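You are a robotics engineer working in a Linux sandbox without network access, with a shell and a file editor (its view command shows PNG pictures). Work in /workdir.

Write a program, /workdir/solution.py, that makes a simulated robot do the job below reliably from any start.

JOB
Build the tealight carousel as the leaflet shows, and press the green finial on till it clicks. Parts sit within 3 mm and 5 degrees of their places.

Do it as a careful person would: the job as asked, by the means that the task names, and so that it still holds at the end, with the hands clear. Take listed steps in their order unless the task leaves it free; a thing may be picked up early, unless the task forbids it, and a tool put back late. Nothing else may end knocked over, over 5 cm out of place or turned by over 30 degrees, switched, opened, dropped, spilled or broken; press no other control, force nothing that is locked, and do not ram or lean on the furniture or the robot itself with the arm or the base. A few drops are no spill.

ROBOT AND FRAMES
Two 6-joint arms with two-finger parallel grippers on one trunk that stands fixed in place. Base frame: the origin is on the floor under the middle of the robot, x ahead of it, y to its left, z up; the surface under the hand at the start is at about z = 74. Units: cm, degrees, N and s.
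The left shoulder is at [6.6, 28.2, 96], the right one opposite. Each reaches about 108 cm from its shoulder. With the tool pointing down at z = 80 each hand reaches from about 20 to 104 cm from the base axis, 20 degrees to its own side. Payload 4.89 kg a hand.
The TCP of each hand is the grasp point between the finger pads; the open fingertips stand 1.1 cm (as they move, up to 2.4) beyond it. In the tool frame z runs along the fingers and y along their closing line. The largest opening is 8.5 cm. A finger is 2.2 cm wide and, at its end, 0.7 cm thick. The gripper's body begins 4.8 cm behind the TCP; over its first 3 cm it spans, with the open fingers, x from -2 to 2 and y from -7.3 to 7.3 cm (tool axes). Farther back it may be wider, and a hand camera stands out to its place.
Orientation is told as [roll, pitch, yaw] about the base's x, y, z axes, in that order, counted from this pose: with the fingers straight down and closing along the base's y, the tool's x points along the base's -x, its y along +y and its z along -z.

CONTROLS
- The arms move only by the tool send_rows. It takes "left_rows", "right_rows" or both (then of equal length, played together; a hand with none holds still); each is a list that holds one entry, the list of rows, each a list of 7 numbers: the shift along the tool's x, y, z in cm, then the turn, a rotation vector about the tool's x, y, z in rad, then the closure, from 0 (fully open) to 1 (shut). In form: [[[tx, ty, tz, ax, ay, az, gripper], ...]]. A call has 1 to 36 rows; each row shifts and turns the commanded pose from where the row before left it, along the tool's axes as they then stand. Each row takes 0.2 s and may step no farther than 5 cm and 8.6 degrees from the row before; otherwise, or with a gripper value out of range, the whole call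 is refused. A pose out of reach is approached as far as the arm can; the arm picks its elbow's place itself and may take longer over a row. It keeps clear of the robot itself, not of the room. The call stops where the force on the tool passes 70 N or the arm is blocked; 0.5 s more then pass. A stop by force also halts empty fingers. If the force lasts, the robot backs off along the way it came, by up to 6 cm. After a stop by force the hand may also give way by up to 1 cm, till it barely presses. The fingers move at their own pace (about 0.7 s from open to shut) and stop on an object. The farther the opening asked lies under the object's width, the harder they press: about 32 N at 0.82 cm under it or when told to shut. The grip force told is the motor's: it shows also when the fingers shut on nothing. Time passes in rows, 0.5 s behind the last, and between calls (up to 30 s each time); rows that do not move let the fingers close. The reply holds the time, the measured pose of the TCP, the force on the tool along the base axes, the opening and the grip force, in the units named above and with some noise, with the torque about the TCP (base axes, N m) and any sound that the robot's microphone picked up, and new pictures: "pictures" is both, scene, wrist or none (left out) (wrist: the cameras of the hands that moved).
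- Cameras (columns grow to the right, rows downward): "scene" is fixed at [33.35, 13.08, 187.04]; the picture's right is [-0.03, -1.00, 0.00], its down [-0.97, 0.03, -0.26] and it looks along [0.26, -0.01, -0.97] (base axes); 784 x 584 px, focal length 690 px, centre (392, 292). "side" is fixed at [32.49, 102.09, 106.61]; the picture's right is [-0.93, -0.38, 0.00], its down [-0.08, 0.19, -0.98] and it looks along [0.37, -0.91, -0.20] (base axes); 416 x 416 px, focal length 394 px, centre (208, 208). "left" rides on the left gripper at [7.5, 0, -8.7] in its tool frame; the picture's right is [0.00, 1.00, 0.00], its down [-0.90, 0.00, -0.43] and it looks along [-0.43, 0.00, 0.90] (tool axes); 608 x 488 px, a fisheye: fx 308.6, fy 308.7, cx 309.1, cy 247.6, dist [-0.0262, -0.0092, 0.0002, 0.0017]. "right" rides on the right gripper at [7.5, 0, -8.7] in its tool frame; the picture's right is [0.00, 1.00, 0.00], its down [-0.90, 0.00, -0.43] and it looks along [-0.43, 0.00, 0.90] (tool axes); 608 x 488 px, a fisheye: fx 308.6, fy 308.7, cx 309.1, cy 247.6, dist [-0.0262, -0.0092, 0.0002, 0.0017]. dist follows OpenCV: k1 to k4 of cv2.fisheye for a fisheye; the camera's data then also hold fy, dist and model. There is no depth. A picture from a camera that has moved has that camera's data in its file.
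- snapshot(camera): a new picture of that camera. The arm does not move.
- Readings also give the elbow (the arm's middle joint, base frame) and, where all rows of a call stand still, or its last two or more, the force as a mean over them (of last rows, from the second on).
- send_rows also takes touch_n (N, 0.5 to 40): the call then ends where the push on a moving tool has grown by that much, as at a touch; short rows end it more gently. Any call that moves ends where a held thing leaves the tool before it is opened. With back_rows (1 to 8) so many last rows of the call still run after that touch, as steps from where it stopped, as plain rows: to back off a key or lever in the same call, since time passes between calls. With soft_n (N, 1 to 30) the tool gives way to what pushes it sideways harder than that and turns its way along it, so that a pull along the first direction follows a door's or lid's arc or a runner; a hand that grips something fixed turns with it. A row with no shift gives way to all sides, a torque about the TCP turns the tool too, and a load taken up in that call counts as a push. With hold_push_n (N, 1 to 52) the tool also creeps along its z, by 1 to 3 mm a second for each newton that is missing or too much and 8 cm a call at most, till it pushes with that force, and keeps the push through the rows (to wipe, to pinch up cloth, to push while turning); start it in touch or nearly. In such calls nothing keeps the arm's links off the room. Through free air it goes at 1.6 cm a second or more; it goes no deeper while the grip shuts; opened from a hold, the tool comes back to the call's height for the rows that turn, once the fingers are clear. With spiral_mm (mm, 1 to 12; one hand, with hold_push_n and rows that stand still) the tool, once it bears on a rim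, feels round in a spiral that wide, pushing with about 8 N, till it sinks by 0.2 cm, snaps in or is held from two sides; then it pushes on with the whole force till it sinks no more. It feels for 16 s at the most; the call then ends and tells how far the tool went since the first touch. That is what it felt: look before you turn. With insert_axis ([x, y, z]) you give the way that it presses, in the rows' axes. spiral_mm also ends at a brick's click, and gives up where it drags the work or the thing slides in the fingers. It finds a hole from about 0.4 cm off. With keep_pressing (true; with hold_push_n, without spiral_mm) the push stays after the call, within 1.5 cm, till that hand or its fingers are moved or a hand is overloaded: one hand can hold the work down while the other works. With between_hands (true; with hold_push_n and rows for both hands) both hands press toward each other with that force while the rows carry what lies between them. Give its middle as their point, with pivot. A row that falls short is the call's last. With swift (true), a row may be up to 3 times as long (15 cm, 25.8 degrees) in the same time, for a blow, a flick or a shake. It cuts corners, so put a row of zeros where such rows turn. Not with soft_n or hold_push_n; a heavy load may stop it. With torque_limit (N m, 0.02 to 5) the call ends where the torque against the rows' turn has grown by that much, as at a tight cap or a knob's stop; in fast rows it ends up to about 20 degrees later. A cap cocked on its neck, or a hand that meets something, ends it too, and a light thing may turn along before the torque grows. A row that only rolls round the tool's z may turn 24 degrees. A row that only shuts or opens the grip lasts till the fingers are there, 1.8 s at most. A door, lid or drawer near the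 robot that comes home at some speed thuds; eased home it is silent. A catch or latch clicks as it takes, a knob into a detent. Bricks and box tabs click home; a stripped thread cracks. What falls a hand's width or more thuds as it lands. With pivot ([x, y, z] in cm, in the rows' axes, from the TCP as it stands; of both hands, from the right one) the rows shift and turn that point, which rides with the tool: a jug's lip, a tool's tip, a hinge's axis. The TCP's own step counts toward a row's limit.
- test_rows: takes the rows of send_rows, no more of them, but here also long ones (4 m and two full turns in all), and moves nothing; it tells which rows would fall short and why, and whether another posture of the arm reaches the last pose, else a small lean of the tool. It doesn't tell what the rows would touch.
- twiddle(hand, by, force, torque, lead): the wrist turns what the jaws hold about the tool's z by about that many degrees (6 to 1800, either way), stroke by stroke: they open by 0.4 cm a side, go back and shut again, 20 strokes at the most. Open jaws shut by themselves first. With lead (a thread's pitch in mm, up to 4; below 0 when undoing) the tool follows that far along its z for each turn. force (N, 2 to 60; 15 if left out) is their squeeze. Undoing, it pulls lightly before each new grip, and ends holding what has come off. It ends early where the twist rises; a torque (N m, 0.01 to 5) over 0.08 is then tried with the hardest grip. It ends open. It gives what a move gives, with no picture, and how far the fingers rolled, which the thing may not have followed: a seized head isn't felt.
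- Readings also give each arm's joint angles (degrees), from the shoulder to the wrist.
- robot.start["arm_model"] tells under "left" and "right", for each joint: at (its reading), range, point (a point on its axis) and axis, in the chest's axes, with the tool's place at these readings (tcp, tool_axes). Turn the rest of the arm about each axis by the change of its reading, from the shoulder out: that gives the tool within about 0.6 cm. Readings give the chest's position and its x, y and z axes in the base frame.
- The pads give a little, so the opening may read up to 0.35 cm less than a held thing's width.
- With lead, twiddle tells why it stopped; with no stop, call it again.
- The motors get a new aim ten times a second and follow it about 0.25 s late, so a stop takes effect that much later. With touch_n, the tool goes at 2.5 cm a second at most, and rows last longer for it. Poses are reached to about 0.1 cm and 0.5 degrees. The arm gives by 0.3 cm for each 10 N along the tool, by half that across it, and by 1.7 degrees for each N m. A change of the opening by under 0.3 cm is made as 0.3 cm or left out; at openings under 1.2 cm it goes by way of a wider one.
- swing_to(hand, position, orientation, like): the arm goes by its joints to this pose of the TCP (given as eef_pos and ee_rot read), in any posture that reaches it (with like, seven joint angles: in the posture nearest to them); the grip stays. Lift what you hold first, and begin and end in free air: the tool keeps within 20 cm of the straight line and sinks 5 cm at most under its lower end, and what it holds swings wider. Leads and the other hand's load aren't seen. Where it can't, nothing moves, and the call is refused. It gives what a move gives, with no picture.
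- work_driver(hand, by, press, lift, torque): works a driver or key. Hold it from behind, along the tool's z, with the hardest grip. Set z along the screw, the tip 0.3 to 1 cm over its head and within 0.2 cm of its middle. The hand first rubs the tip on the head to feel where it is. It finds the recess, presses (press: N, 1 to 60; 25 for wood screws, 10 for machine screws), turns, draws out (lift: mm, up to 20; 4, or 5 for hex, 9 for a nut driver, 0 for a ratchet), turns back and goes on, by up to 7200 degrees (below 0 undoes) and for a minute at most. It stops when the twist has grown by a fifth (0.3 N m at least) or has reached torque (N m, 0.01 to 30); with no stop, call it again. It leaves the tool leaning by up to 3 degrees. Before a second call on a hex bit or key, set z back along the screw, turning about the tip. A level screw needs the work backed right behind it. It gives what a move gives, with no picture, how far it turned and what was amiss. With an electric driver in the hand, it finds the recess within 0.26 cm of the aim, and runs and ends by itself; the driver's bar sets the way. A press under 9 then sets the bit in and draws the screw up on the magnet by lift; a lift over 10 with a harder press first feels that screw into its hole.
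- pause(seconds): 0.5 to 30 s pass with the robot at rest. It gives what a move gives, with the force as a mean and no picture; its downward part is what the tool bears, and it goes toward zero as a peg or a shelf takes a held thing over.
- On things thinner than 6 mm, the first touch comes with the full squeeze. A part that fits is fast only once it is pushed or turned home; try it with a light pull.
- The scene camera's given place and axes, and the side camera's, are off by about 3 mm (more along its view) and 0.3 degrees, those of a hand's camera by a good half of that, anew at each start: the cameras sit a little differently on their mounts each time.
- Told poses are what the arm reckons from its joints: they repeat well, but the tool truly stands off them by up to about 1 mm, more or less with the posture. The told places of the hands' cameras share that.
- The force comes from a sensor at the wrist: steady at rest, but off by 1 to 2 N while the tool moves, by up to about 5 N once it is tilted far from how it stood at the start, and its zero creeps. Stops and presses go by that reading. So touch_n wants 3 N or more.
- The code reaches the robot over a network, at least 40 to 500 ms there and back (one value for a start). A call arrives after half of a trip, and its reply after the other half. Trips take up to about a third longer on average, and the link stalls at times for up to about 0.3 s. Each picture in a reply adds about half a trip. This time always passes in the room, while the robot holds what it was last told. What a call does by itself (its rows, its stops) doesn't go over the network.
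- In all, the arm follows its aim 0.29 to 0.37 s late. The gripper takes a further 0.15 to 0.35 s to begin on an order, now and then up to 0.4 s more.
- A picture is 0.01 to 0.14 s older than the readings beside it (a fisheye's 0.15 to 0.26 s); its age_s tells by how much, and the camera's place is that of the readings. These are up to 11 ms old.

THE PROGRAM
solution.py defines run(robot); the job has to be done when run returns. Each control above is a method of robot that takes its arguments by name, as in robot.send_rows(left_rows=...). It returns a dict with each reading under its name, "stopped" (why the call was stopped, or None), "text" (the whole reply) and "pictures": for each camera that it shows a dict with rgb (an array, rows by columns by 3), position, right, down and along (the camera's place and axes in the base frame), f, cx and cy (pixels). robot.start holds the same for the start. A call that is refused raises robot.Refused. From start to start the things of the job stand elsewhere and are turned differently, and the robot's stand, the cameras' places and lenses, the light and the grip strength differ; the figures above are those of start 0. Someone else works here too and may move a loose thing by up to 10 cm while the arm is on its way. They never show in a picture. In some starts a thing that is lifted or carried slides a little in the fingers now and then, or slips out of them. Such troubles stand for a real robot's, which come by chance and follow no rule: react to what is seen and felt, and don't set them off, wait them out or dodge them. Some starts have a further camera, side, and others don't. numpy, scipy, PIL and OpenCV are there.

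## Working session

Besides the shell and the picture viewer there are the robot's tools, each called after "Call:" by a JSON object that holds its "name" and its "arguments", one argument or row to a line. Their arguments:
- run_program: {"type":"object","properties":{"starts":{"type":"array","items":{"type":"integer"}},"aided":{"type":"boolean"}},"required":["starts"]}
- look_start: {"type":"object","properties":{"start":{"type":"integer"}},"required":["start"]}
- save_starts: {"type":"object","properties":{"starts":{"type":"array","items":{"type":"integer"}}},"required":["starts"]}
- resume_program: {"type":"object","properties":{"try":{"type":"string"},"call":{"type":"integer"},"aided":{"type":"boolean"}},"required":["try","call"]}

Start 0 reads:
clock: 0.0
left_eef_pos: [62.3, 31.08, 102.39]
left_ee_rot: [0.0, 0.0, 0.0]
left_force: [0.0, 0.0, 0.0]
left_wrist_torque: [0.0, 0.0, 0.0]
left_finger_gap: 8.53
left_finger_force: 0.0
left_joint angles: [-2.5, 11.0, 0.0, 95.4, 106.5, 90.0, -2.5]
left_elbow: [14.2, 41.71, 137.7]
right_eef_pos: [68.19, -22.52, 99.24]
right_ee_rot: [0.0, 0.0, -0.1]
right_force: [0.0, 0.0, 0.0]
right_wrist_torque: [0.0, 0.0, 0.0]
right_finger_gap: 8.53
right_finger_force: 0.1
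right_joint angles: [5.5, 22.7, 0.0, 84.8, 107.4, 90.0, 5.6]
right_elbow: [22.18, -39.72, 135.19]
chest position: [0.0, 0.0, 96.01]
chest axes: [[1.0, 0.0, 0.0], [0.0, 1.0, 0.0], [0.0, 0.0, 1.0]]
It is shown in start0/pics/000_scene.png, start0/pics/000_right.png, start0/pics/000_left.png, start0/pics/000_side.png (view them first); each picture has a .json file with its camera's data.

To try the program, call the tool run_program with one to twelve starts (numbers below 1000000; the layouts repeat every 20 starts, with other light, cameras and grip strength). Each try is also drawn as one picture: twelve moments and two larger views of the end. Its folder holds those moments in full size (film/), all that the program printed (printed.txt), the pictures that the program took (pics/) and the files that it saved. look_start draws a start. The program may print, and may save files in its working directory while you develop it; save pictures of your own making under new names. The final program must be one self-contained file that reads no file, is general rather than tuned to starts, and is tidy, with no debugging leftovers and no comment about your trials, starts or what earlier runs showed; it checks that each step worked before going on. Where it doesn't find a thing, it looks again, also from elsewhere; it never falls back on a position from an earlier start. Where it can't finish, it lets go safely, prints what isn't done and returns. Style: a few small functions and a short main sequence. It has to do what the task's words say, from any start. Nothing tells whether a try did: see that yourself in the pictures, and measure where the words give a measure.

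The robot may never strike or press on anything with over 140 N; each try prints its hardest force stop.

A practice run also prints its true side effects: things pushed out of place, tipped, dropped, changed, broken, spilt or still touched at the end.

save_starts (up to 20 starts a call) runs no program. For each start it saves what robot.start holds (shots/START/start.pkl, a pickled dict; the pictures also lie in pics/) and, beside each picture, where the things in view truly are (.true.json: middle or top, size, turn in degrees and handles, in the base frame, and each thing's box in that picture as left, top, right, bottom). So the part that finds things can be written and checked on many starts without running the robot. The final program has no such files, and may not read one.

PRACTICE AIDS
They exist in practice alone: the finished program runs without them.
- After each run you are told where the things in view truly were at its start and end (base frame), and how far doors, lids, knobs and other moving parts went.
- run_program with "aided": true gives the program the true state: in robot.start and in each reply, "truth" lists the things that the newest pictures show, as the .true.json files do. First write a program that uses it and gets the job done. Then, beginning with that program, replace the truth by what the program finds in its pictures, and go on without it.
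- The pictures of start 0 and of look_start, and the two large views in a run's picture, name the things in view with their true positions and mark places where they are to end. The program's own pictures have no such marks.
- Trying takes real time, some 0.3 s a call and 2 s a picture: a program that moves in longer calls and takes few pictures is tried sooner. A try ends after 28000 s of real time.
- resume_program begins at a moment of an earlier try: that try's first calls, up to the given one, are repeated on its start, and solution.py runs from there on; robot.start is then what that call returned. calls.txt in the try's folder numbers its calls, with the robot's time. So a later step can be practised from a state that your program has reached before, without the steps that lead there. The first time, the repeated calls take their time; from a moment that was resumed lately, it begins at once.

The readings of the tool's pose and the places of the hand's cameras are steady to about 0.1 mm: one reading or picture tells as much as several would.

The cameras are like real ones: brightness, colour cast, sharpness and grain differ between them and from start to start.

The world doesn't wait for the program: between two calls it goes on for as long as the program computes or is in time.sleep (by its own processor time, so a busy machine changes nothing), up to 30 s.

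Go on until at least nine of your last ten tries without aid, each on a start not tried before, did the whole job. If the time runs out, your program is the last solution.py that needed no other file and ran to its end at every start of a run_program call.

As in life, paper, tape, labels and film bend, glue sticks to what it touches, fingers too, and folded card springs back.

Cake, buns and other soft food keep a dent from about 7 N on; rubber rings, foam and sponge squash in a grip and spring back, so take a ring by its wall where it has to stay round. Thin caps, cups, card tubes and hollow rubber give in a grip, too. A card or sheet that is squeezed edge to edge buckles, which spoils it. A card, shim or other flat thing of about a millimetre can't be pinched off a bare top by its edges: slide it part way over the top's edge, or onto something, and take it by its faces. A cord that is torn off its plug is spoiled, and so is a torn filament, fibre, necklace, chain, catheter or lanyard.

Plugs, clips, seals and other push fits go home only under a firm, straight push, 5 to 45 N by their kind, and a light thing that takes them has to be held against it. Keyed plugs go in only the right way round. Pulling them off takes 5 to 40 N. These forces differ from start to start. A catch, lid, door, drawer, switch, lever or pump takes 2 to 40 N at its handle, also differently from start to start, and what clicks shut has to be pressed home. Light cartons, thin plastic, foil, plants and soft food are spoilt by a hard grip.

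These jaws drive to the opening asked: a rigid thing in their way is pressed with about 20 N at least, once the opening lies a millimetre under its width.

```bash
cd /workdir; ls -laR . | head -50; nproc; free -g; python3 -V
```

```text
.:
total 16
drwxr-xr-x  4 agent agent 4096 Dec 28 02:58 .
drwxr-xr-x 22 root  root  4096 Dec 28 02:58 ..
drwxr-xr-x  2 agent agent 4096 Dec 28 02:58 pics
drwxr-xr-x  3 agent agent 4096 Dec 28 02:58 start0

./pics:
total 8
drwxr-xr-x 2 agent agent 4096 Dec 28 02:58 .
drwxr-xr-x 4 agent agent 4096 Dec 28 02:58 ..

./start0:
total 12
drwxr-xr-x 3 agent agent 4096 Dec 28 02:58 .
drwxr-xr-x 4 agent agent 4096 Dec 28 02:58 ..
drwxr-xr-x 2 agent agent 4096 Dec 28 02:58 pics

./start0/pics:
total 1704
drwxr-xr-x 2 agent agent   4096 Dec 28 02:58 .
drwxr-xr-x 3 agent agent   4096 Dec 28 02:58 ..
-rw-r--r-- 1 agent agent    270 Jan  1  1970 000_left.json
-rw-r--r-- 1 agent agent 434624 Jan  1  1970 000_left.png
-rw-r--r-- 1 agent agent    272 Jan  1  1970 000_right.json
-rw-r--r-- 1 agent agent 413280 Jan  1  1970 000_right.png
-rw-r--r-- 1 agent agent    197 Jan  1  1970 000_scene.json
-rw-r--r-- 1 agent agent 564858 Jan  1  1970 000_scene.png
-rw-r--r-- 1 agent agent    197 Jan  1  1970 000_side.json
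-rw-r--r-- 1 agent agent 299266 Jan  1  1970 000_side.png
2
               total        used        free      shared  buff/cache   available
Mem:               3           0           3           0           0           3
Swap:              0           0           0
Python 3.13.15
```

View /workdir/start0/pics/000_scene.png

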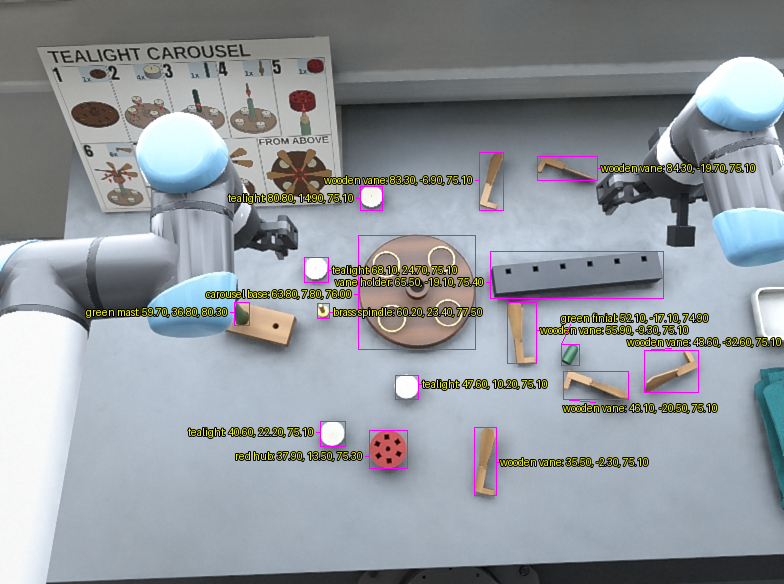

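View /workdir/start0/pics/000_right.png

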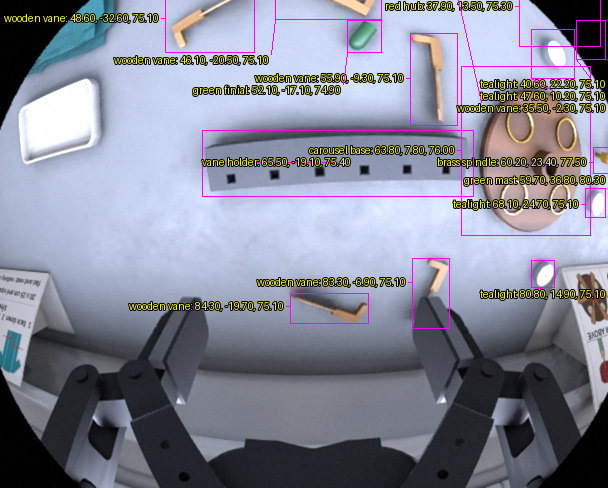

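View /workdir/start0/pics/000_left.png

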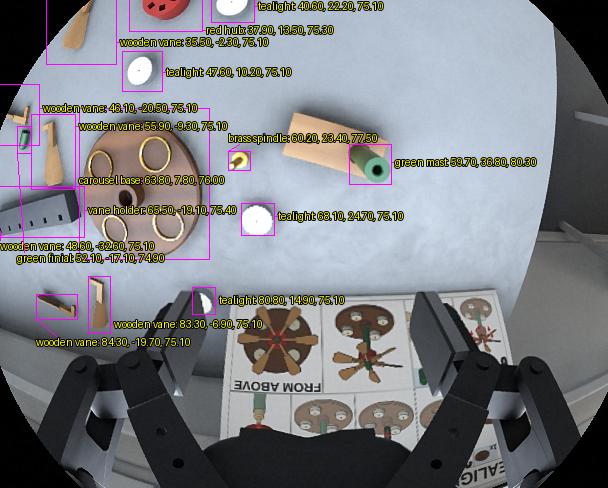

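View /workdir/start0/pics/000_side.png

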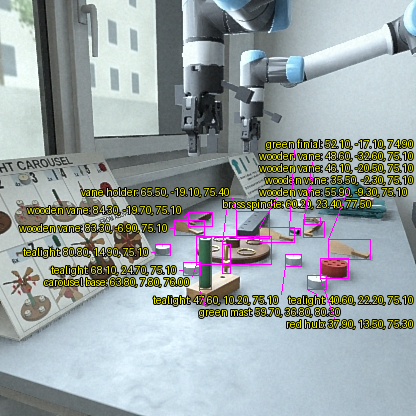

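Call:
{"name": "save_starts", "arguments": {
  "starts": [0,1,2,3,4,5,6,7,8,9,10,11,12,13,14,15,16,17,18,19]
}}

```text
shots/0: start.pkl, pics/000_scene.true.json, pics/000_right.true.json, pics/000_left.true.json, pics/000_side.true.json
shots/1: start.pkl, pics/000_scene.true.json, pics/000_right.true.json, pics/000_left.true.json, pics/000_side.true.json
shots/2: start.pkl, pics/000_scene.true.json, pics/000_right.true.json, pics/000_left.true.json, pics/000_side.true.json
shots/3: start.pkl, pics/000_scene.true.json, pics/000_right.true.json, pics/000_left.true.json, pics/000_side.true.json
shots/4: start.pkl, pics/000_scene.true.json, pics/000_right.true.json, pics/000_left.true.json, pics/000_side.true.json
shots/5: start.pkl, pics/000_scene.true.json, pics/000_right.true.json, pics/000_left.true.json, pics/000_side.true.json
shots/6: start.pkl, pics/000_scene.true.json, pics/000_right.true.json, pics/000_left.true.json, pics/000_side.true.json
shots/7: start.pkl, pics/000_scene.true.json, pics/000_right.true.json, pics/000_left.true.json, pics/000_side.true.json
shots/8: start.pkl, pics/000_scene.true.json, pics/000_right.true.json, pics/000_left.true.json, pics/000_side.true.json
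shots/9: start.pkl, pics/000_scene.true.json, pics/000_right.true.json, pics/000_left.true.json, pics/000_side.true.json
shots/10: start.pkl, pics/000_scene.true.json, pics/000_right.true.json, pics/000_left.true.json, pics/000_side.true.json
shots/11: start.pkl, pics/000_scene.true.json, pics/000_right.true.json, pics/000_left.true.json, pics/000_side.true.json
shots/12: start.pkl, pics/000_scene.true.json, pics/000_right.true.json, pics/000_left.true.json, pics/000_side.true.json
shots/13: start.pkl, pics/000_scene.true.json, pics/000_right.true.json, pics/000_left.true.json, pics/000_side.true.json
shots/14: start.pkl, pics/000_scene.true.json, pics/000_right.true.json, pics/000_left.true.json, pics/000_side.true.json
shots/15: start.pkl, pics/000_scene.true.json, pics/000_right.true.json, pics/000_left.true.json, pics/000_side.true.json
shots/16: start.pkl, pics/000_scene.true.json, pics/000_right.true.json, pics/000_left.true.json, pics/000_side.true.json
shots/17: start.pkl, pics/000_scene.true.json, pics/000_right.true.json, pics/000_left.true.json, pics/000_side.true.json
shots/18: start.pkl, pics/000_scene.true.json, pics/000_right.true.json, pics/000_left.true.json, pics/000_side.true.json
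shots/19: start.pkl, pics/000_scene.true.json, pics/000_right.true.json, pics/000_left.true.json, pics/000_side.true.json
```

```bash
cd /workdir; cat start0/pics/*.json; ls -R shots | head -40; pip list 2>/dev/null; which gcc g++ cc
```

```text
{"position": [54.75, 30.97, 111.07], "right": [0.0009, 1.0, 0.0003], "down": [0.9014, -0.001, 0.4329], "along": [0.4329, -0.0001, -0.9014], "f": 308.6, "cx": 309.1, "cy": 247.6, "fy": 308.7, "dist": [-0.0262, -0.0092, 0.0002, 0.0017], "model": "fisheye", "age_s": 0.181}{"position": [60.74, -22.44, 107.94], "right": [0.0027, 1.0, 0.0007], "down": [0.9018, -0.0028, 0.4321], "along": [0.4321, -0.0005, -0.9018], "f": 308.6, "cx": 309.1, "cy": 247.6, "fy": 308.7, "dist": [-0.0262, -0.0092, 0.0002, 0.0017], "model": "fisheye", "age_s": 0.154}{"position": [33.35, 13.08, 187.04], "right": [-0.0335, -0.9994, 0.0], "down": [-0.9651, 0.0323, -0.2599], "along": [0.2597, -0.0087, -0.9656], "f": 689.6, "cx": 392.0, "cy": 292.0, "age_s": 0.082}{"position": [32.49, 102.09, 106.61], "right": [-0.9258, -0.378, 0.0], "down": [-0.0761, 0.1865, -0.9795], "along": [0.3703, -0.9068, -0.2014], "f": 393.6, "cx": 208.0, "cy": 208.0, "age_s": 0.074}shots:
0
1
10
11
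12
13
14
15
16
17
18
19
2
3
4
5
6
7
8
9

shots/0:
pics
start.pkl

shots/0/pics:
000_left.json
000_left.png
000_left.true.json
000_right.json
000_right.png
000_right.true.json
000_scene.json
000_scene.png
000_scene.true.json
000_side.json
000_side.png
000_side.true.json
which: no gcc in (/usr/local/sbin:/usr/local/bin:/usr/sbin:/usr/bin:/sbin:/bin)
which: no g++ in (/usr/local/sbin:/usr/local/bin:/usr/sbin:/usr/bin:/sbin:/bin)
which: no cc in (/usr/local/sbin:/usr/local/bin:/usr/sbin:/usr/bin:/sbin:/bin)
```

```bash
cd /workdir; cat shots/0/pics/000_scene.true.json; echo; python3 -c "
import pickle, numpy, scipy, cv2, PIL
print(numpy.__version__, scipy.__version__, cv2.__version__, PIL.__version__)
s=pickle.load(open('shots/0/start.pkl','rb'))
for k,v in s.items():
    if k!='pictures': print(k, v)
print({k:list(v.keys()) for k,v in s['pictures'].items()})
"; python3 -c "help('modules')" 2>/dev/null | tail -70
```

```text
{"time_s": 0.0, "things": [{"name": "carousel base", "centre": [63.8, 7.8, 76.0], "size": [19.6, 19.6, 4.0], "yaw": -86.0, "tilt": 0, "foot_top_z": [74.0, 78.0], "box": [358, 235, 475, 349]}, {"name": "tealight", "centre": [40.6, 22.2, 75.1], "size": [3.8, 3.8, 2.3], "yaw": -24.0, "tilt": 0, "foot_top_z": [74.0, 76.3], "box": [320, 421, 345, 446]}, {"name": "tealight", "centre": [68.1, 24.7, 75.1], "size": [3.8, 3.8, 2.3], "yaw": 98.0, "tilt": 0, "foot_top_z": [74.0, 76.3], "box": [304, 257, 328, 282]}, {"name": "tealight", "centre": [80.8, 14.9, 75.1], "size": [3.8, 3.8, 2.3], "yaw": 24.0, "tilt": 0, "foot_top_z": [74.0, 76.3], "box": [360, 186, 382, 210]}, {"name": "tealight", "centre": [47.6, 10.2, 75.1], "size": [3.8, 3.8, 2.3], "yaw": 122.0, "tilt": 0, "foot_top_z": [74.0, 76.3], "box": [395, 375, 418, 399]}, {"name": "green mast", "centre": [59.7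, 36.8, 80.3], "size": [2.2, 2.2, 11.5], "yaw": 74.0, "tilt": 0, "foot_top_z": [74.6, 86.1], "box": [234, 302, 249, 325]}, {"name": "brass spindle", "centre": [60.2, 23.4, 77.5], "size": [1.8, 1.8, 7.0], "yaw": -126.0, "tilt": 0, "foot_top_z": [74.0, 81.0], "box": [317, 303, 329, 318]}, {"name": "red hub", "centre": [37.9, 13.5, 75.3], "size": [5.8, 5.8, 2.6], "yaw": -176.0, "tilt": 0, "foot_top_z": [74.0, 76.6], "box": [369, 430, 407, 468]}, {"name": "wooden vane", "centre": [55.9, -9.3, 75.1], "size": [10.0, 3.4, 3.7], "yaw": 3.0, "tilt": 90, "foot_top_z": [72.7, 77.5], "box": [507, 302, 536, 363]}, {"name": "wooden vane", "centre": [83.3, -6.9, 75.1], "size": [10.0, 3.4, 3.7], "yaw": -20.0, "tilt": 90, "foot_top_z": [72.7, 77.5], "box": [479, 152, 503, 210]}, {"name": "wooden vane", "centre": [84.3, -19.7, 75.1], "size": [10.0, 3.4, 3.7], "yaw": -119.0, "tilt": 90, "foot_top_z": [72.7, 77.5], "box": [537, 156, 597, 180]}, {"name": "wooden vane", "centre": [35.5, -2.3, 75.1], "size": [10.0, 3.4, 3.7], "yaw": -13.0, "tilt": 90, "foot_top_z": [72.7, 77.5], "box": [474, 427, 496, 495]}, {"name": "wooden vane", "centre": [46.1, -20.5, 75.1], "size": [10.0, 3.4, 3.7], "yaw": -114.0, "tilt": 90, "foot_top_z": [72.7, 77.5], "box": [563, 371, 628, 399]}, {"name": "wooden vane", "centre": [48.6, -32.6, 75.1], "size": [10.0, 3.4, 3.7], "yaw": 111.0, "tilt": 90, "foot_top_z": [72.7, 77.5], "box": [644, 350, 698, 392]}, {"name": "green finial", "centre": [52.1, -17.1, 74.9], "size": [1.8, 1.8, 3.4], "yaw": -34.0, "tilt": 90, "foot_top_z": [74.0, 75.8], "box": [561, 344, 579, 365]}, {"name": "vane holder", "centre": [65.5, -19.1, 75.4], "size": [28.0, 4.8, 2.8], "yaw": -87.0, "tilt": 0, "foot_top_z": [74.0, 76.8], "box": [490, 251, 663, 298]}]}
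2.3.5 1.16.1 4.12.0 12.3.0
stopped None
text clock: 0.0
left_eef_pos: [62.3, 31.08, 102.39]
left_ee_rot: [0.0, 0.0, 0.0]
left_force: [0.0, 0.0, 0.0]
left_wrist_torque: [0.0, 0.0, 0.0]
left_finger_gap: 8.53
left_finger_force: 0.0
left_joint angles: [-2.5, 11.0, 0.0, 95.4, 106.5, 90.0, -2.5]
left_elbow: [14.2, 41.71, 137.7]
right_eef_pos: [68.19, -22.52, 99.24]
right_ee_rot: [0.0, 0.0, -0.1]
right_force: [0.0, 0.0, 0.0]
right_wrist_torque: [0.0, 0.0, 0.0]
right_finger_gap: 8.53
right_finger_force: 0.1
right_joint angles: [5.5, 22.7, 0.0, 84.8, 107.4, 90.0, 5.6]
right_elbow: [22.18, -39.72, 135.19]
chest position: [0.0, 0.0, 96.01]
chest axes: [[1.0, 0.0, 0.0], [0.0, 1.0, 0.0], [0.0, 0.0, 1.0]]
clock 0.0
left_eef_pos [62.3, 31.08, 102.39]
left_ee_rot [0.0, 0.0, 0.0]
left_force [0.0, 0.0, 0.0]
left_wrist_torque [0.0, 0.0, 0.0]
left_finger_gap 8.53
left_finger_force 0.0
left_joint angles [-2.5, 11.0, 0.0, 95.4, 106.5, 90.0, -2.5]
left_elbow [14.2, 41.71, 137.7]
right_eef_pos [68.19, -22.52, 99.24]
right_ee_rot [0.0, 0.0, -0.1]
right_force [0.0, 0.0, 0.0]
right_wrist_torque [0.0, 0.0, 0.0]
right_finger_gap 8.53
right_finger_force 0.1
right_joint angles [5.5, 22.7, 0.0, 84.8, 107.4, 90.0, 5.6]
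right_elbow [22.18, -39.72, 135.19]
chest position [0.0, 0.0, 96.01]
chest axes [[1.0, 0.0, 0.0], [0.0, 1.0, 0.0], [0.0, 0.0, 1.0]]
arm_model {'left': {'at': [-2.55, 11.04, 0.0, 95.42, 106.51, 89.98, -2.52], 'range': [[-170.0, 170.0], [-95.0, 112.0], [0.0, 0.0], [2.0, 164.0], [-66.0, 273.0], [-170.0, 170.0], [-175.0, 175.0]], 'point': [[6.0, 42.0, 0.0], [6.61, 28.21, 0.0], [6.61, 28.21, 0.0], [14.17, 41.66, 41.71], [51.72, 43.33, 30.6], [52.29, 30.65, 30.6], [62.28, 31.09, 20.61]], 'axis': [[0.0, 0.0, -1.0], [-0.0445, 0.999, 0.0], [0.0, 0.0, 0.0], [-0.0445, 0.999, 0.0], [0.0445, -0.999, 0.0], [0.999, 0.0445, 0.0007], [-0.0007, 0.0003, 1.0]], 'slides': [False, False, False, False, False, False, False], 'tcp': [62.29, 31.08, 6.4], 'tool_axes': [[-1.0, -0.0006, -0.0007], [-0.0006, 1.0, -0.0003], [0.0007, -0.0003, -1.0]]}, 'right': {'at': [5.53, 22.68, 0.0, 84.77, 107.44, 90.0, 5.6], 'range': [[-170.0, 170.0], [-95.0, 112.0], [0.0, 0.0], [2.0, 164.0], [-66.0, 273.0], [-170.0, 170.0], [-175.0, 175.0]], 'point': [[6.0, -42.0, 0.0], [4.67, -28.26, 0.0], [4.67, -28.26, 0.0], [22.25, -39.72, 39.21], [59.47, -36.12, 27.46], [58.24, -23.48, 27.46], [68.2, -22.52, 17.45]], 'axis': [[0.0, 0.0, 1.0], [-0.0964, 0.9953, 0.0], [0.0, 0.0, 0.0], [-0.0964, 0.9953, 0.0], [0.0964, -0.9953, 0.0], [-0.9953, -0.0964, 0.0002], [-0.0002, 0.0, -1.0]], 'slides': [False, False, False, False, False, False, False], 'tcp': [68.19, -22.52, 3.25], 'tool_axes': [[-1.0, 0.0012, 0.0002], [0.0012, 1.0, 0.0], [-0.0002, 0.0, -1.0]]}}
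{'scene': ['position', 'right', 'down', 'along', 'f', 'cx', 'cy', 'age_s', 'rgb'], 'right': ['position', 'right', 'down', 'along', 'f', 'cx', 'cy', 'fy', 'dist', 'model', 'age_s', 'rgb'], 'left': ['position', 'right', 'down', 'along', 'f', 'cx', 'cy', 'fy', 'dist', 'model', 'age_s', 'rgb'], 'side': ['position', 'right', 'down', 'along', 'f', 'cx', 'cy', 'age_s', 'rgb']}
_blake2             _testclinic_limited gettext             shlex
_bz2                _testexternalinspection glfw                shutil
_codecs             _testimportmultiple glob                signal
_codecs_cn          _testinternalcapi   graphlib            site
_codecs_hk          _testlimitedcapi    grp                 smtplib
_codecs_iso2022     _testmultiphase     gzip                socket
_codecs_jp          _testsinglephase    hashlib             socketserver
_codecs_kr          _thread             heapq               sqlite3
_codecs_tw          _threading_local    hmac                sre_compile
_collections        _tokenize           html                sre_constants
_collections_abc    _tracemalloc        http                sre_parse
_colorize           _typing             idlelib             ssl
_compat_pickle      _uuid               imaplib             stat
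_compression        _warnings           importlib           statistics
_contextvars        _weakref            importlib_resources string
_csv                _weakrefset         inspect             stringprep
_ctypes             _xxtestfuzz         io                  struct
_ctypes_test        _zoneinfo           ipaddress           subprocess
_curses             abc                 itertools           symtable
_curses_panel       absl                json                sys
_datetime           antigravity         keyword             sysconfig
_dbm                argparse            linecache           syslog
_decimal            array               locale              tabnanny
_elementtree        ast                 logging             tarfile
_functools          asyncio             lzma                tempfile
_gdbm               atexit              mailbox             termios
_hashlib            base64              marshal             test
_heapq              bdb                 math                textwrap
_imp                binascii            mimetypes           this
_interpchannels     bisect              mmap                threading
_interpqueues       builtins            modulefinder        time
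_interpreters       bz2                 mujoco              timeit
_io                 cProfile            multiprocessing     tkinter
_ios_support        calendar            netrc               token
_json               cmath               ntpath              tokenize
_locale             cmd                 nturl2path          tomllib
_lsprof             code                numbers             trace
_lzma               codecs              numpy               traceback
_markupbase         codeop              opcode              tracemalloc
_md5                collections         operator            tty
_multibytecodec     colorsys            optparse            turtle
_multiprocessing    compileall          os                  turtledemo
_opcode             concurrent          pathlib             types
_opcode_metadata    configparser        pdb                 typing
_operator           contextlib          pickle              typing_extensions
_osx_support        contextvars         pickletools         unicodedata
_pickle             copy                pkgutil             unittest
_posixshmem         copyreg             platform            urllib
_posixsubprocess    csv                 plistlib            uuid
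_py_abc             ctypes              poplib              venv
_pydatetime         curses              posix               warnings
_pydecimal          cv2                 posixpath           wave
_pyio               dataclasses         pprint              weakref
_pylong             datetime            profile             webbrowser
_pyrepl             dbm                 pstats              wsgiref
_queue              decimal             pty                 xml
_random             difflib             pwd                 xmlrpc
_sha1               dis                 py_compile          xxlimited
_sha2               doctest             pyclbr              xxlimited_35
_sha3               email               pydoc               xxsubtype
_signal             encodings           pydoc_data          zipapp
_sitebuiltins       ensurepip           pyexpat             zipfile
_socket             enum                queue               zipimport
_sqlite3            errno               quopri              zipp
_sre                etils               random              zlib
_ssl                faulthandler        re                  zoneinfo

Enter any module name to get more help.  Or, type "modules spam" to search
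for modules whose name or summary contain the string "spam".
```

View /workdir/shots/0/pics/000_scene.png

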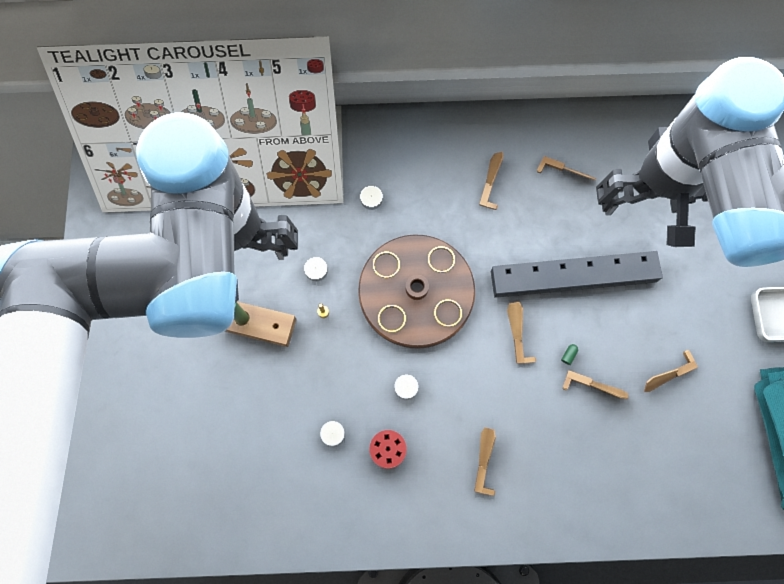

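```bash
cd /workdir; mkdir -p v; python3 -c "
from PIL import Image
for k in range(5):
    im=Image.new('RGB',(784*2,584*2))
    for j in range(4):
        im.paste(Image.open(f'shots/{k*4+j}/pics/000_scene.png'),((j%2)*784,(j//2)*584))
    im.save(f'v/m{k}.png')
"; python3 -c "
import json
for s in range(20):
    seen={}
    for c in ['scene','left','right','side']:
        try: t=json.load(open(f'shots/{s}/pics/000_{c}.true.json'))['things']
        except: continue
        for x in t: seen[(x['name'],tuple(x['centre']))]=x
    print('==',s,len(seen))
    print('; '.join(f\"{x['name'].split()[-1]} {x['centre']} y{x['yaw']:.0f} t{x['tilt']}\" for k,x in sorted(seen.items())))
"; python3 -c "import mujoco; print(mujoco.__version__)"
```

```text
== 0 16
spindle [60.2, 23.4, 77.5] y-126 t0; base [63.8, 7.8, 76.0] y-86 t0; finial [52.1, -17.1, 74.9] y-34 t90; mast [59.7, 36.8, 80.3] y74 t0; hub [37.9, 13.5, 75.3] y-176 t0; tealight [40.6, 22.2, 75.1] y-24 t0; tealight [47.6, 10.2, 75.1] y122 t0; tealight [68.1, 24.7, 75.1] y98 t0; tealight [80.8, 14.9, 75.1] y24 t0; holder [65.5, -19.1, 75.4] y-87 t0; vane [35.5, -2.3, 75.1] y-13 t90; vane [46.1, -20.5, 75.1] y-114 t90; vane [48.6, -32.6, 75.1] y111 t90; vane [55.9, -9.3, 75.1] y3 t90; vane [83.3, -6.9, 75.1] y-20 t90; vane [84.3, -19.7, 75.1] y-119 t90
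== 1 16
spindle [68.1, 5.0, 77.5] y107 t0; base [84.0, -1.9, 76.0] y9 t0; finial [84.7, -35.0, 74.9] y52 t90; mast [73.0, 23.7, 80.3] y94 t0; hub [66.8, -1.5, 75.3] y-85 t0; tealight [52.2, 18.9, 75.1] y-83 t0; tealight [62.7, 9.1, 75.1] y62 t0; tealight [64.7, 28.4, 75.1] y-17 t0; tealight [67.1, 40.1, 75.1] y164 t0; holder [67.2, -24.5, 75.4] y-90 t0; vane [47.1, 2.1, 75.1] y5 t90; vane [55.0, -32.8, 75.1] y-110 t90; vane [55.3, -11.6, 75.1] y90 t90; vane [73.0, -17.6, 76.5] y0 t2; vane [73.4, -40.1, 75.1] y-109 t90; vane [77.1, -26.3, 75.1] y170 t90
== 2 16
spindle [78.5, 0.3, 77.5] y-114 t0; base [49.5, 5.5, 76.0] y-8 t0; finial [34.9, -0.5, 74.9] y-177 t90; mast [66.0, 22.8, 80.3] y108 t0; holder [66.9, 20.2, 75.3] y-72 t0; hub [91.3, -15.1, 75.3] y136 t0; tealight [56.0, 28.4, 75.1] y145 t0; tealight [66.5, 30.5, 75.1] y-3 t0; tealight [68.5, 7.3, 75.1] y-13 t0; tealight [72.1, 40.5, 75.1] y14 t0; vane [53.8, -20.1, 75.1] y-35 t90; vane [55.6, -34.7, 75.1] y-61 t90; vane [72.6, -18.7, 76.5] y4 t2; vane [80.7, 12.0, 75.1] y94 t90; vane [86.7, -25.1, 75.1] y-19 t90; vane [90.8, -2.1, 75.1] y-52 t90
== 3 16
spindle [56.9, 18.9, 77.5] y-99 t0; base [71.5, 13.0, 76.0] y-95 t0; finial [55.7, 26.4, 74.9] y-34 t90; mast [67.2, 34.3, 80.3] y92 t0; hub [53.6, -14.3, 75.3] y46 t0; tealight [45.0, 45.8, 75.1] y133 t0; tealight [58.1, 37.3, 75.1] y-110 t0; tealight [63.0, 45.1, 75.1] y-126 t0; tealight [71.2, 49.6, 75.1] y177 t0; holder [67.2, -14.5, 75.4] y-90 t0; vane [48.9, 4.0, 75.1] y72 t90; vane [61.9, -6.6, 75.1] y-107 t90; vane [65.8, -28.7, 76.3] y-25 t22; vane [79.2, -4.5, 75.1] y-76 t90; vane [81.8, -34.3, 75.1] y78 t90; vane [88.6, -8.5, 75.1] y23 t90
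== 4 16
spindle [63.9, 32.8, 77.5] y-45 t0; base [66.1, 15.7, 76.0] y-77 t0; finial [74.7, -22.7, 74.9] y-103 t90; mast [74.0, 38.2, 80.3] y91 t0; holder [74.1, 35.4, 75.3] y-89 t0; hub [41.0, 4.0, 75.3] y-88 t0; tealight [48.1, 36.5, 75.1] y26 t0; tealight [62.1, 38.6, 75.1] y-15 t0; tealight [74.3, 44.7, 75.1] y-170 t0; tealight [80.6, 33.1, 75.1] y-101 t0; vane [51.4, 6.4, 75.1] y-100 t90; vane [55.0, -20.7, 75.1] y-93 t90; vane [61.0, -36.6, 75.1] y-107 t90; vane [73.0, -12.2, 76.5] y0 t2; vane [76.5, -37.4, 75.1] y-48 t90; vane [91.3, 12.7, 75.1] y39 t90
== 5 16
spindle [88.0, 5.8, 77.5] y-123 t0; base [66.3, 2.5, 76.0] y-93 t0; finial [76.1, -11.9, 74.9] y157 t90; mast [65.8, 29.2, 80.3] y92 t0; hub [88.8, -0.7, 75.3] y-164 t0; tealight [42.1, 33.2, 75.1] y-153 t0; tealight [49.4, 20.1, 75.1] y69 t0; tealight [55.8, 25.6, 75.1] y-104 t0; tealight [73.0, 27.3, 75.1] y41 t0; holder [67.2, -24.5, 75.4] y-90 t0; vane [40.6, -11.5, 75.1] y-142 t90; vane [46.8, 11.0, 75.1] y137 t90; vane [47.6, 0.0, 75.1] y141 t90; vane [55.8, -19.6, 75.1] y55 t90; vane [82.6, -43.0, 75.1] y-17 t90; vane [87.8, -19.3, 75.1] y58 t90
== 6 16
spindle [83.9, 8.2, 77.5] y-72 t0; base [69.1, 15.9, 76.0] y-93 t0; finial [52.9, -20.6, 74.9] y130 t90; mast [69.0, 37.1, 80.3] y91 t0; hub [46.9, 2.1, 75.3] y71 t0; tealight [43.3, 12.0, 75.1] y-81 t0; tealight [49.7, 35.5, 75.1] y75 t0; tealight [54.4, 11.7, 75.1] y-178 t0; tealight [60.2, 34.2, 75.1] y119 t0; holder [67.2, -14.5, 75.4] y-90 t0; vane [47.7, -9.3, 75.1] y11 t90; vane [58.6, -9.7, 75.1] y124 t90; vane [61.0, -24.1, 75.2] y-75 t132; vane [63.9, -37.2, 75.1] y-154 t90; vane [73.0, -26.0, 76.5] y0 t2; vane [84.1, -9.5, 75.1] y-91 t90
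== 7 16
spindle [66.4, 30.5, 77.5] y-164 t0; base [60.0, 10.6, 76.0] y-81 t0; finial [77.2, -9.4, 74.9] y23 t90; mast [76.4, 27.8, 80.3] y82 t0; hub [57.3, -7.2, 75.3] y-177 t0; tealight [39.3, 28.7, 75.1] y-9 t0; tealight [65.4, 37.1, 75.1] y-30 t0; tealight [75.9, 3.0, 75.1] y93 t0; tealight [80.3, 39.8, 75.1] y-99 t0; holder [68.5, -18.4, 75.4] y-88 t0; vane [43.4, -15.2, 75.1] y156 t90; vane [61.0, -33.9, 75.1] y-119 t90; vane [62.1, -19.2, 75.1] y-121 t90; vane [71.3, -37.1, 75.1] y173 t90; vane [74.5, -25.1, 76.5] y2 t2; vane [86.1, -15.7, 75.1] y11 t90
== 8 16
spindle [48.3, 18.6, 77.5] y11 t0; base [67.5, 15.6, 76.0] y-93 t0; finial [49.0, 11.7, 74.9] y-117 t90; mast [74.2, 41.3, 80.3] y60 t0; hub [88.8, -13.3, 75.3] y-19 t0; tealight [47.0, 30.4, 75.1] y-72 t0; tealight [54.4, 33.5, 75.1] y-13 t0; tealight [56.3, 42.1, 75.1] y-103 t0; tealight [62.4, 52.8, 75.1] y-159 t0; holder [65.3, -14.5, 75.4] y-90 t0; vane [48.7, -4.2, 75.1] y79 t90; vane [51.7, -16.2, 75.1] y137 t90; vane [70.1, -2.7, 75.1] y106 t90; vane [71.2, -12.2, 76.5] y0 t2; vane [74.0, -27.0, 75.1] y-81 t90; vane [86.4, 6.9, 75.1] y41 t90
== 9 16
spindle [74.4, 24.1, 77.5] y63 t0; base [76.5, 8.4, 76.0] y-82 t0; finial [91.5, -6.6, 74.9] y-86 t90; mast [74.6, 35.5, 80.3] y79 t0; hub [54.8, -5.0, 75.3] y133 t0; tealight [56.1, 19.2, 75.1] y-27 t0; tealight [61.2, 12.1, 75.1] y-133 t0; tealight [62.3, 30.6, 75.1] y-128 t0; tealight [70.1, 47.1, 75.1] y-111 t0; holder [72.2, -19.5, 75.4] y-90 t0; vane [46.1, 13.3, 75.1] y155 t90; vane [57.5, -37.7, 75.1] y-20 t90; vane [58.1, -20.4, 75.1] y-48 t90; vane [60.7, -31.7, 75.1] y143 t90; vane [85.7, -16.8, 75.1] y-153 t90; vane [86.0, -30.8, 75.1] y-120 t90
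== 10 16
spindle [73.5, 25.3, 77.5] y-165 t0; base [65.2, 8.8, 76.0] y7 t0; finial [55.7, -8.9, 74.9] y-82 t90; mast [67.9, 36.8, 80.3] y83 t0; hub [40.2, -12.2, 75.3] y124 t0; tealight [49.6, 10.9, 75.1] y-145 t0; tealight [58.5, 42.3, 75.1] y-112 t0; tealight [80.4, 7.2, 75.1] y0 t0; tealight [82.3, -0.5, 75.1] y65 t0; holder [67.6, -20.7, 75.4] y-89 t0; vane [42.6, -0.2, 75.1] y-136 t90; vane [57.3, -36.6, 75.1] y81 t90; vane [59.9, -25.7, 75.1] y-24 t90; vane [74.0, -40.8, 75.1] y79 t90; vane [80.4, -26.7, 75.1] y150 t90; vane [93.8, -2.2, 75.1] y-32 t90
== 11 16
spindle [58.4, 34.7, 77.5] y-171 t0; base [66.3, 18.7, 76.0] y-87 t0; finial [88.6, 14.9, 74.9] y-51 t90; mast [67.9, 40.7, 80.3] y81 t0; hub [47.1, 31.1, 75.3] y-89 t0; tealight [37.6, 38.1, 75.1] y167 t0; tealight [40.8, 18.3, 75.1] y-157 t0; tealight [53.5, 3.8, 75.1] y126 t0; tealight [64.6, 51.8, 75.1] y-115 t0; holder [63.9, -8.2, 75.4] y-84 t0; vane [39.9, 1.0, 75.1] y14 t90; vane [51.0, -21.4, 75.1] y-106 t90; vane [56.5, -27.3, 75.1] y-102 t90; vane [64.7, -33.7, 75.1] y164 t90; vane [69.0, -0.7, 76.5] y6 t2; vane [84.9, -17.0, 75.1] y-9 t90
== 12 16
spindle [80.5, 2.0, 77.5] y-157 t0; base [61.7, 8.5, 76.0] y-165 t0; finial [52.5, -22.5, 74.9] y148 t90; mast [69.7, 32.3, 80.3] y91 t0; leaflet [85.6, 44.7, 87.3] y-94 t0; hub [39.5, 8.2, 75.3] y-160 t0; tealight [38.8, 37.3, 75.1] y110 t0; tealight [41.1, 24.8, 75.1] y-15 t0; tealight [55.8, 44.4, 75.1] y-109 t0; tealight [58.7, 26.1, 75.1] y170 t0; vane [35.3, -4.9, 75.1] y-110 t90; vane [42.2, -28.6, 75.1] y-137 t90; vane [67.5, -12.5, 75.1] y-98 t90; vane [73.4, -29.2, 75.1] y4 t90; vane [84.7, -21.2, 75.1] y-79 t90; vane [87.9, -9.2, 75.1] y-45 t90
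== 13 16
spindle [62.3, 28.3, 77.5] y64 t0; base [65.0, 11.2, 76.0] y-91 t0; finial [69.5, -10.0, 74.9] y149 t90; mast [71.7, 31.7, 80.3] y93 t0; hub [42.9, 17.3, 75.3] y-21 t0; tealight [36.6, 25.0, 75.1] y-7 t0; tealight [56.1, 35.5, 75.1] y-155 t0; tealight [64.3, 48.6, 75.1] y-71 t0; tealight [80.3, -2.0, 75.1] y-123 t0; holder [62.2, -19.5, 75.4] y-90 t0; vane [40.0, -7.1, 75.1] y157 t90; vane [43.0, -25.4, 75.1] y-139 t90; vane [50.1, 1.1, 75.1] y77 t90; vane [53.7, -14.8, 75.1] y-123 t90; vane [70.5, -34.2, 75.1] y-114 t90; vane [74.3, -14.1, 75.1] y82 t90
== 14 16
spindle [62.0, 26.3, 77.5] y-149 t0; base [67.9, 13.5, 76.0] y-90 t0; finial [55.6, -34.6, 74.9] y49 t90; mast [74.1, 37.7, 80.3] y88 t0; hub [59.1, -7.1, 75.3] y-70 t0; tealight [50.5, 16.7, 75.1] y-20 t0; tealight [60.6, 48.0, 75.1] y57 t0; tealight [63.5, 39.8, 75.1] y-70 t0; tealight [67.0, 32.0, 75.1] y-156 t0; holder [67.2, -14.5, 75.4] y-90 t0; vane [44.0, -9.4, 75.1] y-120 t90; vane [49.6, -5.3, 75.1] y87 t90; vane [50.1, 7.6, 75.1] y-179 t90; vane [81.9, -5.4, 75.1] y-57 t90; vane [84.5, -28.9, 75.1] y-133 t90; vane [88.3, 5.3, 75.1] y-135 t90
== 15 16
spindle [61.0, 35.5, 77.5] y-173 t0; base [65.9, 15.3, 76.0] y15 t0; finial [48.2, -15.1, 74.9] y41 t90; mast [69.4, 40.2, 80.3] y75 t0; hub [47.4, -6.9, 75.3] y171 t0; tealight [42.0, 24.7, 75.1] y57 t0; tealight [46.9, 16.5, 75.1] y176 t0; tealight [50.5, 50.5, 75.1] y-95 t0; tealight [61.0, 41.2, 75.1] y-98 t0; holder [62.2, -14.5, 75.4] y-90 t0; vane [33.8, 8.0, 75.1] y141 t90; vane [35.1, -3.0, 75.1] y149 t90; vane [44.6, -29.6, 75.1] y-168 t90; vane [68.0, -3.0, 76.5] y0 t2; vane [74.0, -27.7, 75.1] y118 t90; vane [85.8, -8.1, 75.1] y143 t90
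== 16 16
spindle [85.1, 18.5, 77.5] y-148 t0; base [72.9, 3.5, 76.0] y-90 t0; finial [87.5, -0.9, 74.9] y52 t90; mast [77.9, 29.3, 80.3] y87 t0; hub [52.2, -18.8, 75.3] y65 t0; tealight [56.3, 19.7, 75.1] y-161 t0; tealight [63.2, 37.1, 75.1] y42 t0; tealight [68.9, 18.8, 75.1] y150 t0; tealight [71.6, 38.6, 75.1] y-27 t0; holder [72.2, -24.5, 75.4] y-90 t0; vane [54.4, -0.2, 75.1] y-42 t90; vane [57.9, -32.5, 75.1] y-8 t90; vane [58.2, -10.4, 75.1] y-12 t90; vane [79.8, -13.2, 75.1] y31 t90; vane [87.5, -35.4, 75.1] y95 t90; vane [88.1, -11.4, 75.1] y65 t90
== 17 16
spindle [48.9, 22.5, 77.5] y18 t0; base [62.7, 10.7, 76.0] y-89 t0; finial [45.7, -4.3, 74.9] y-178 t90; mast [61.3, 32.3, 80.3] y87 t0; hub [43.6, 6.8, 75.3] y-61 t0; tealight [39.0, 18.7, 75.1] y171 t0; tealight [53.5, 27.9, 75.1] y-138 t0; tealight [63.3, 44.8, 75.1] y-126 t0; tealight [72.7, 39.3, 75.1] y110 t0; holder [62.2, -19.5, 75.4] y-90 t0; vane [43.7, -28.0, 75.1] y-142 t90; vane [45.6, -16.3, 75.1] y152 t90; vane [56.2, -14.1, 75.1] y78 t90; vane [67.1, -41.7, 75.1] y170 t90; vane [74.3, -17.5, 75.1] y-114 t90; vane [78.2, -30.8, 75.1] y-51 t90
== 18 16
spindle [76.5, 21.0, 77.5] y68 t0; base [69.7, 8.2, 76.0] y-88 t0; finial [84.9, -41.5, 74.9] y112 t90; mast [74.9, 36.6, 80.3] y78 t0; hub [49.6, 0.4, 75.3] y57 t0; tealight [40.1, 26.6, 75.1] y-137 t0; tealight [48.5, 28.8, 75.1] y-79 t0; tealight [59.6, 23.0, 75.1] y-90 t0; tealight [63.4, 30.5, 75.1] y100 t0; holder [67.2, -19.5, 75.4] y-90 t0; vane [41.9, -16.0, 75.1] y-105 t90; vane [44.2, 11.9, 75.1] y137 t90; vane [56.2, -23.9, 75.1] y-74 t90; vane [56.9, -9.2, 75.1] y85 t90; vane [80.6, -9.8, 75.1] y89 t90; vane [82.2, -22.4, 75.1] y-29 t90
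== 19 16
spindle [47.5, 22.9, 77.5] y165 t0; base [62.9, 8.5, 76.0] y-90 t0; finial [48.2, -5.2, 74.9] y165 t90; mast [70.0, 29.2, 80.3] y86 t0; hub [75.7, -39.3, 75.3] y-174 t0; tealight [45.9, 16.2, 75.1] y-26 t0; tealight [52.6, 35.1, 75.1] y-132 t0; tealight [58.1, 23.1, 75.1] y-152 t0; tealight [60.9, 30.9, 75.1] y-18 t0; holder [62.2, -19.5, 75.4] y-90 t0; vane [36.6, -14.2, 75.1] y-44 t90; vane [44.3, 6.6, 75.1] y75 t90; vane [49.0, -22.4, 75.1] y111 t90; vane [51.3, -9.3, 75.1] y-15 t90; vane [81.2, -25.5, 75.1] y-55 t90; vane [81.2, -1.3, 75.1] y-34 t90
3.10.0
```

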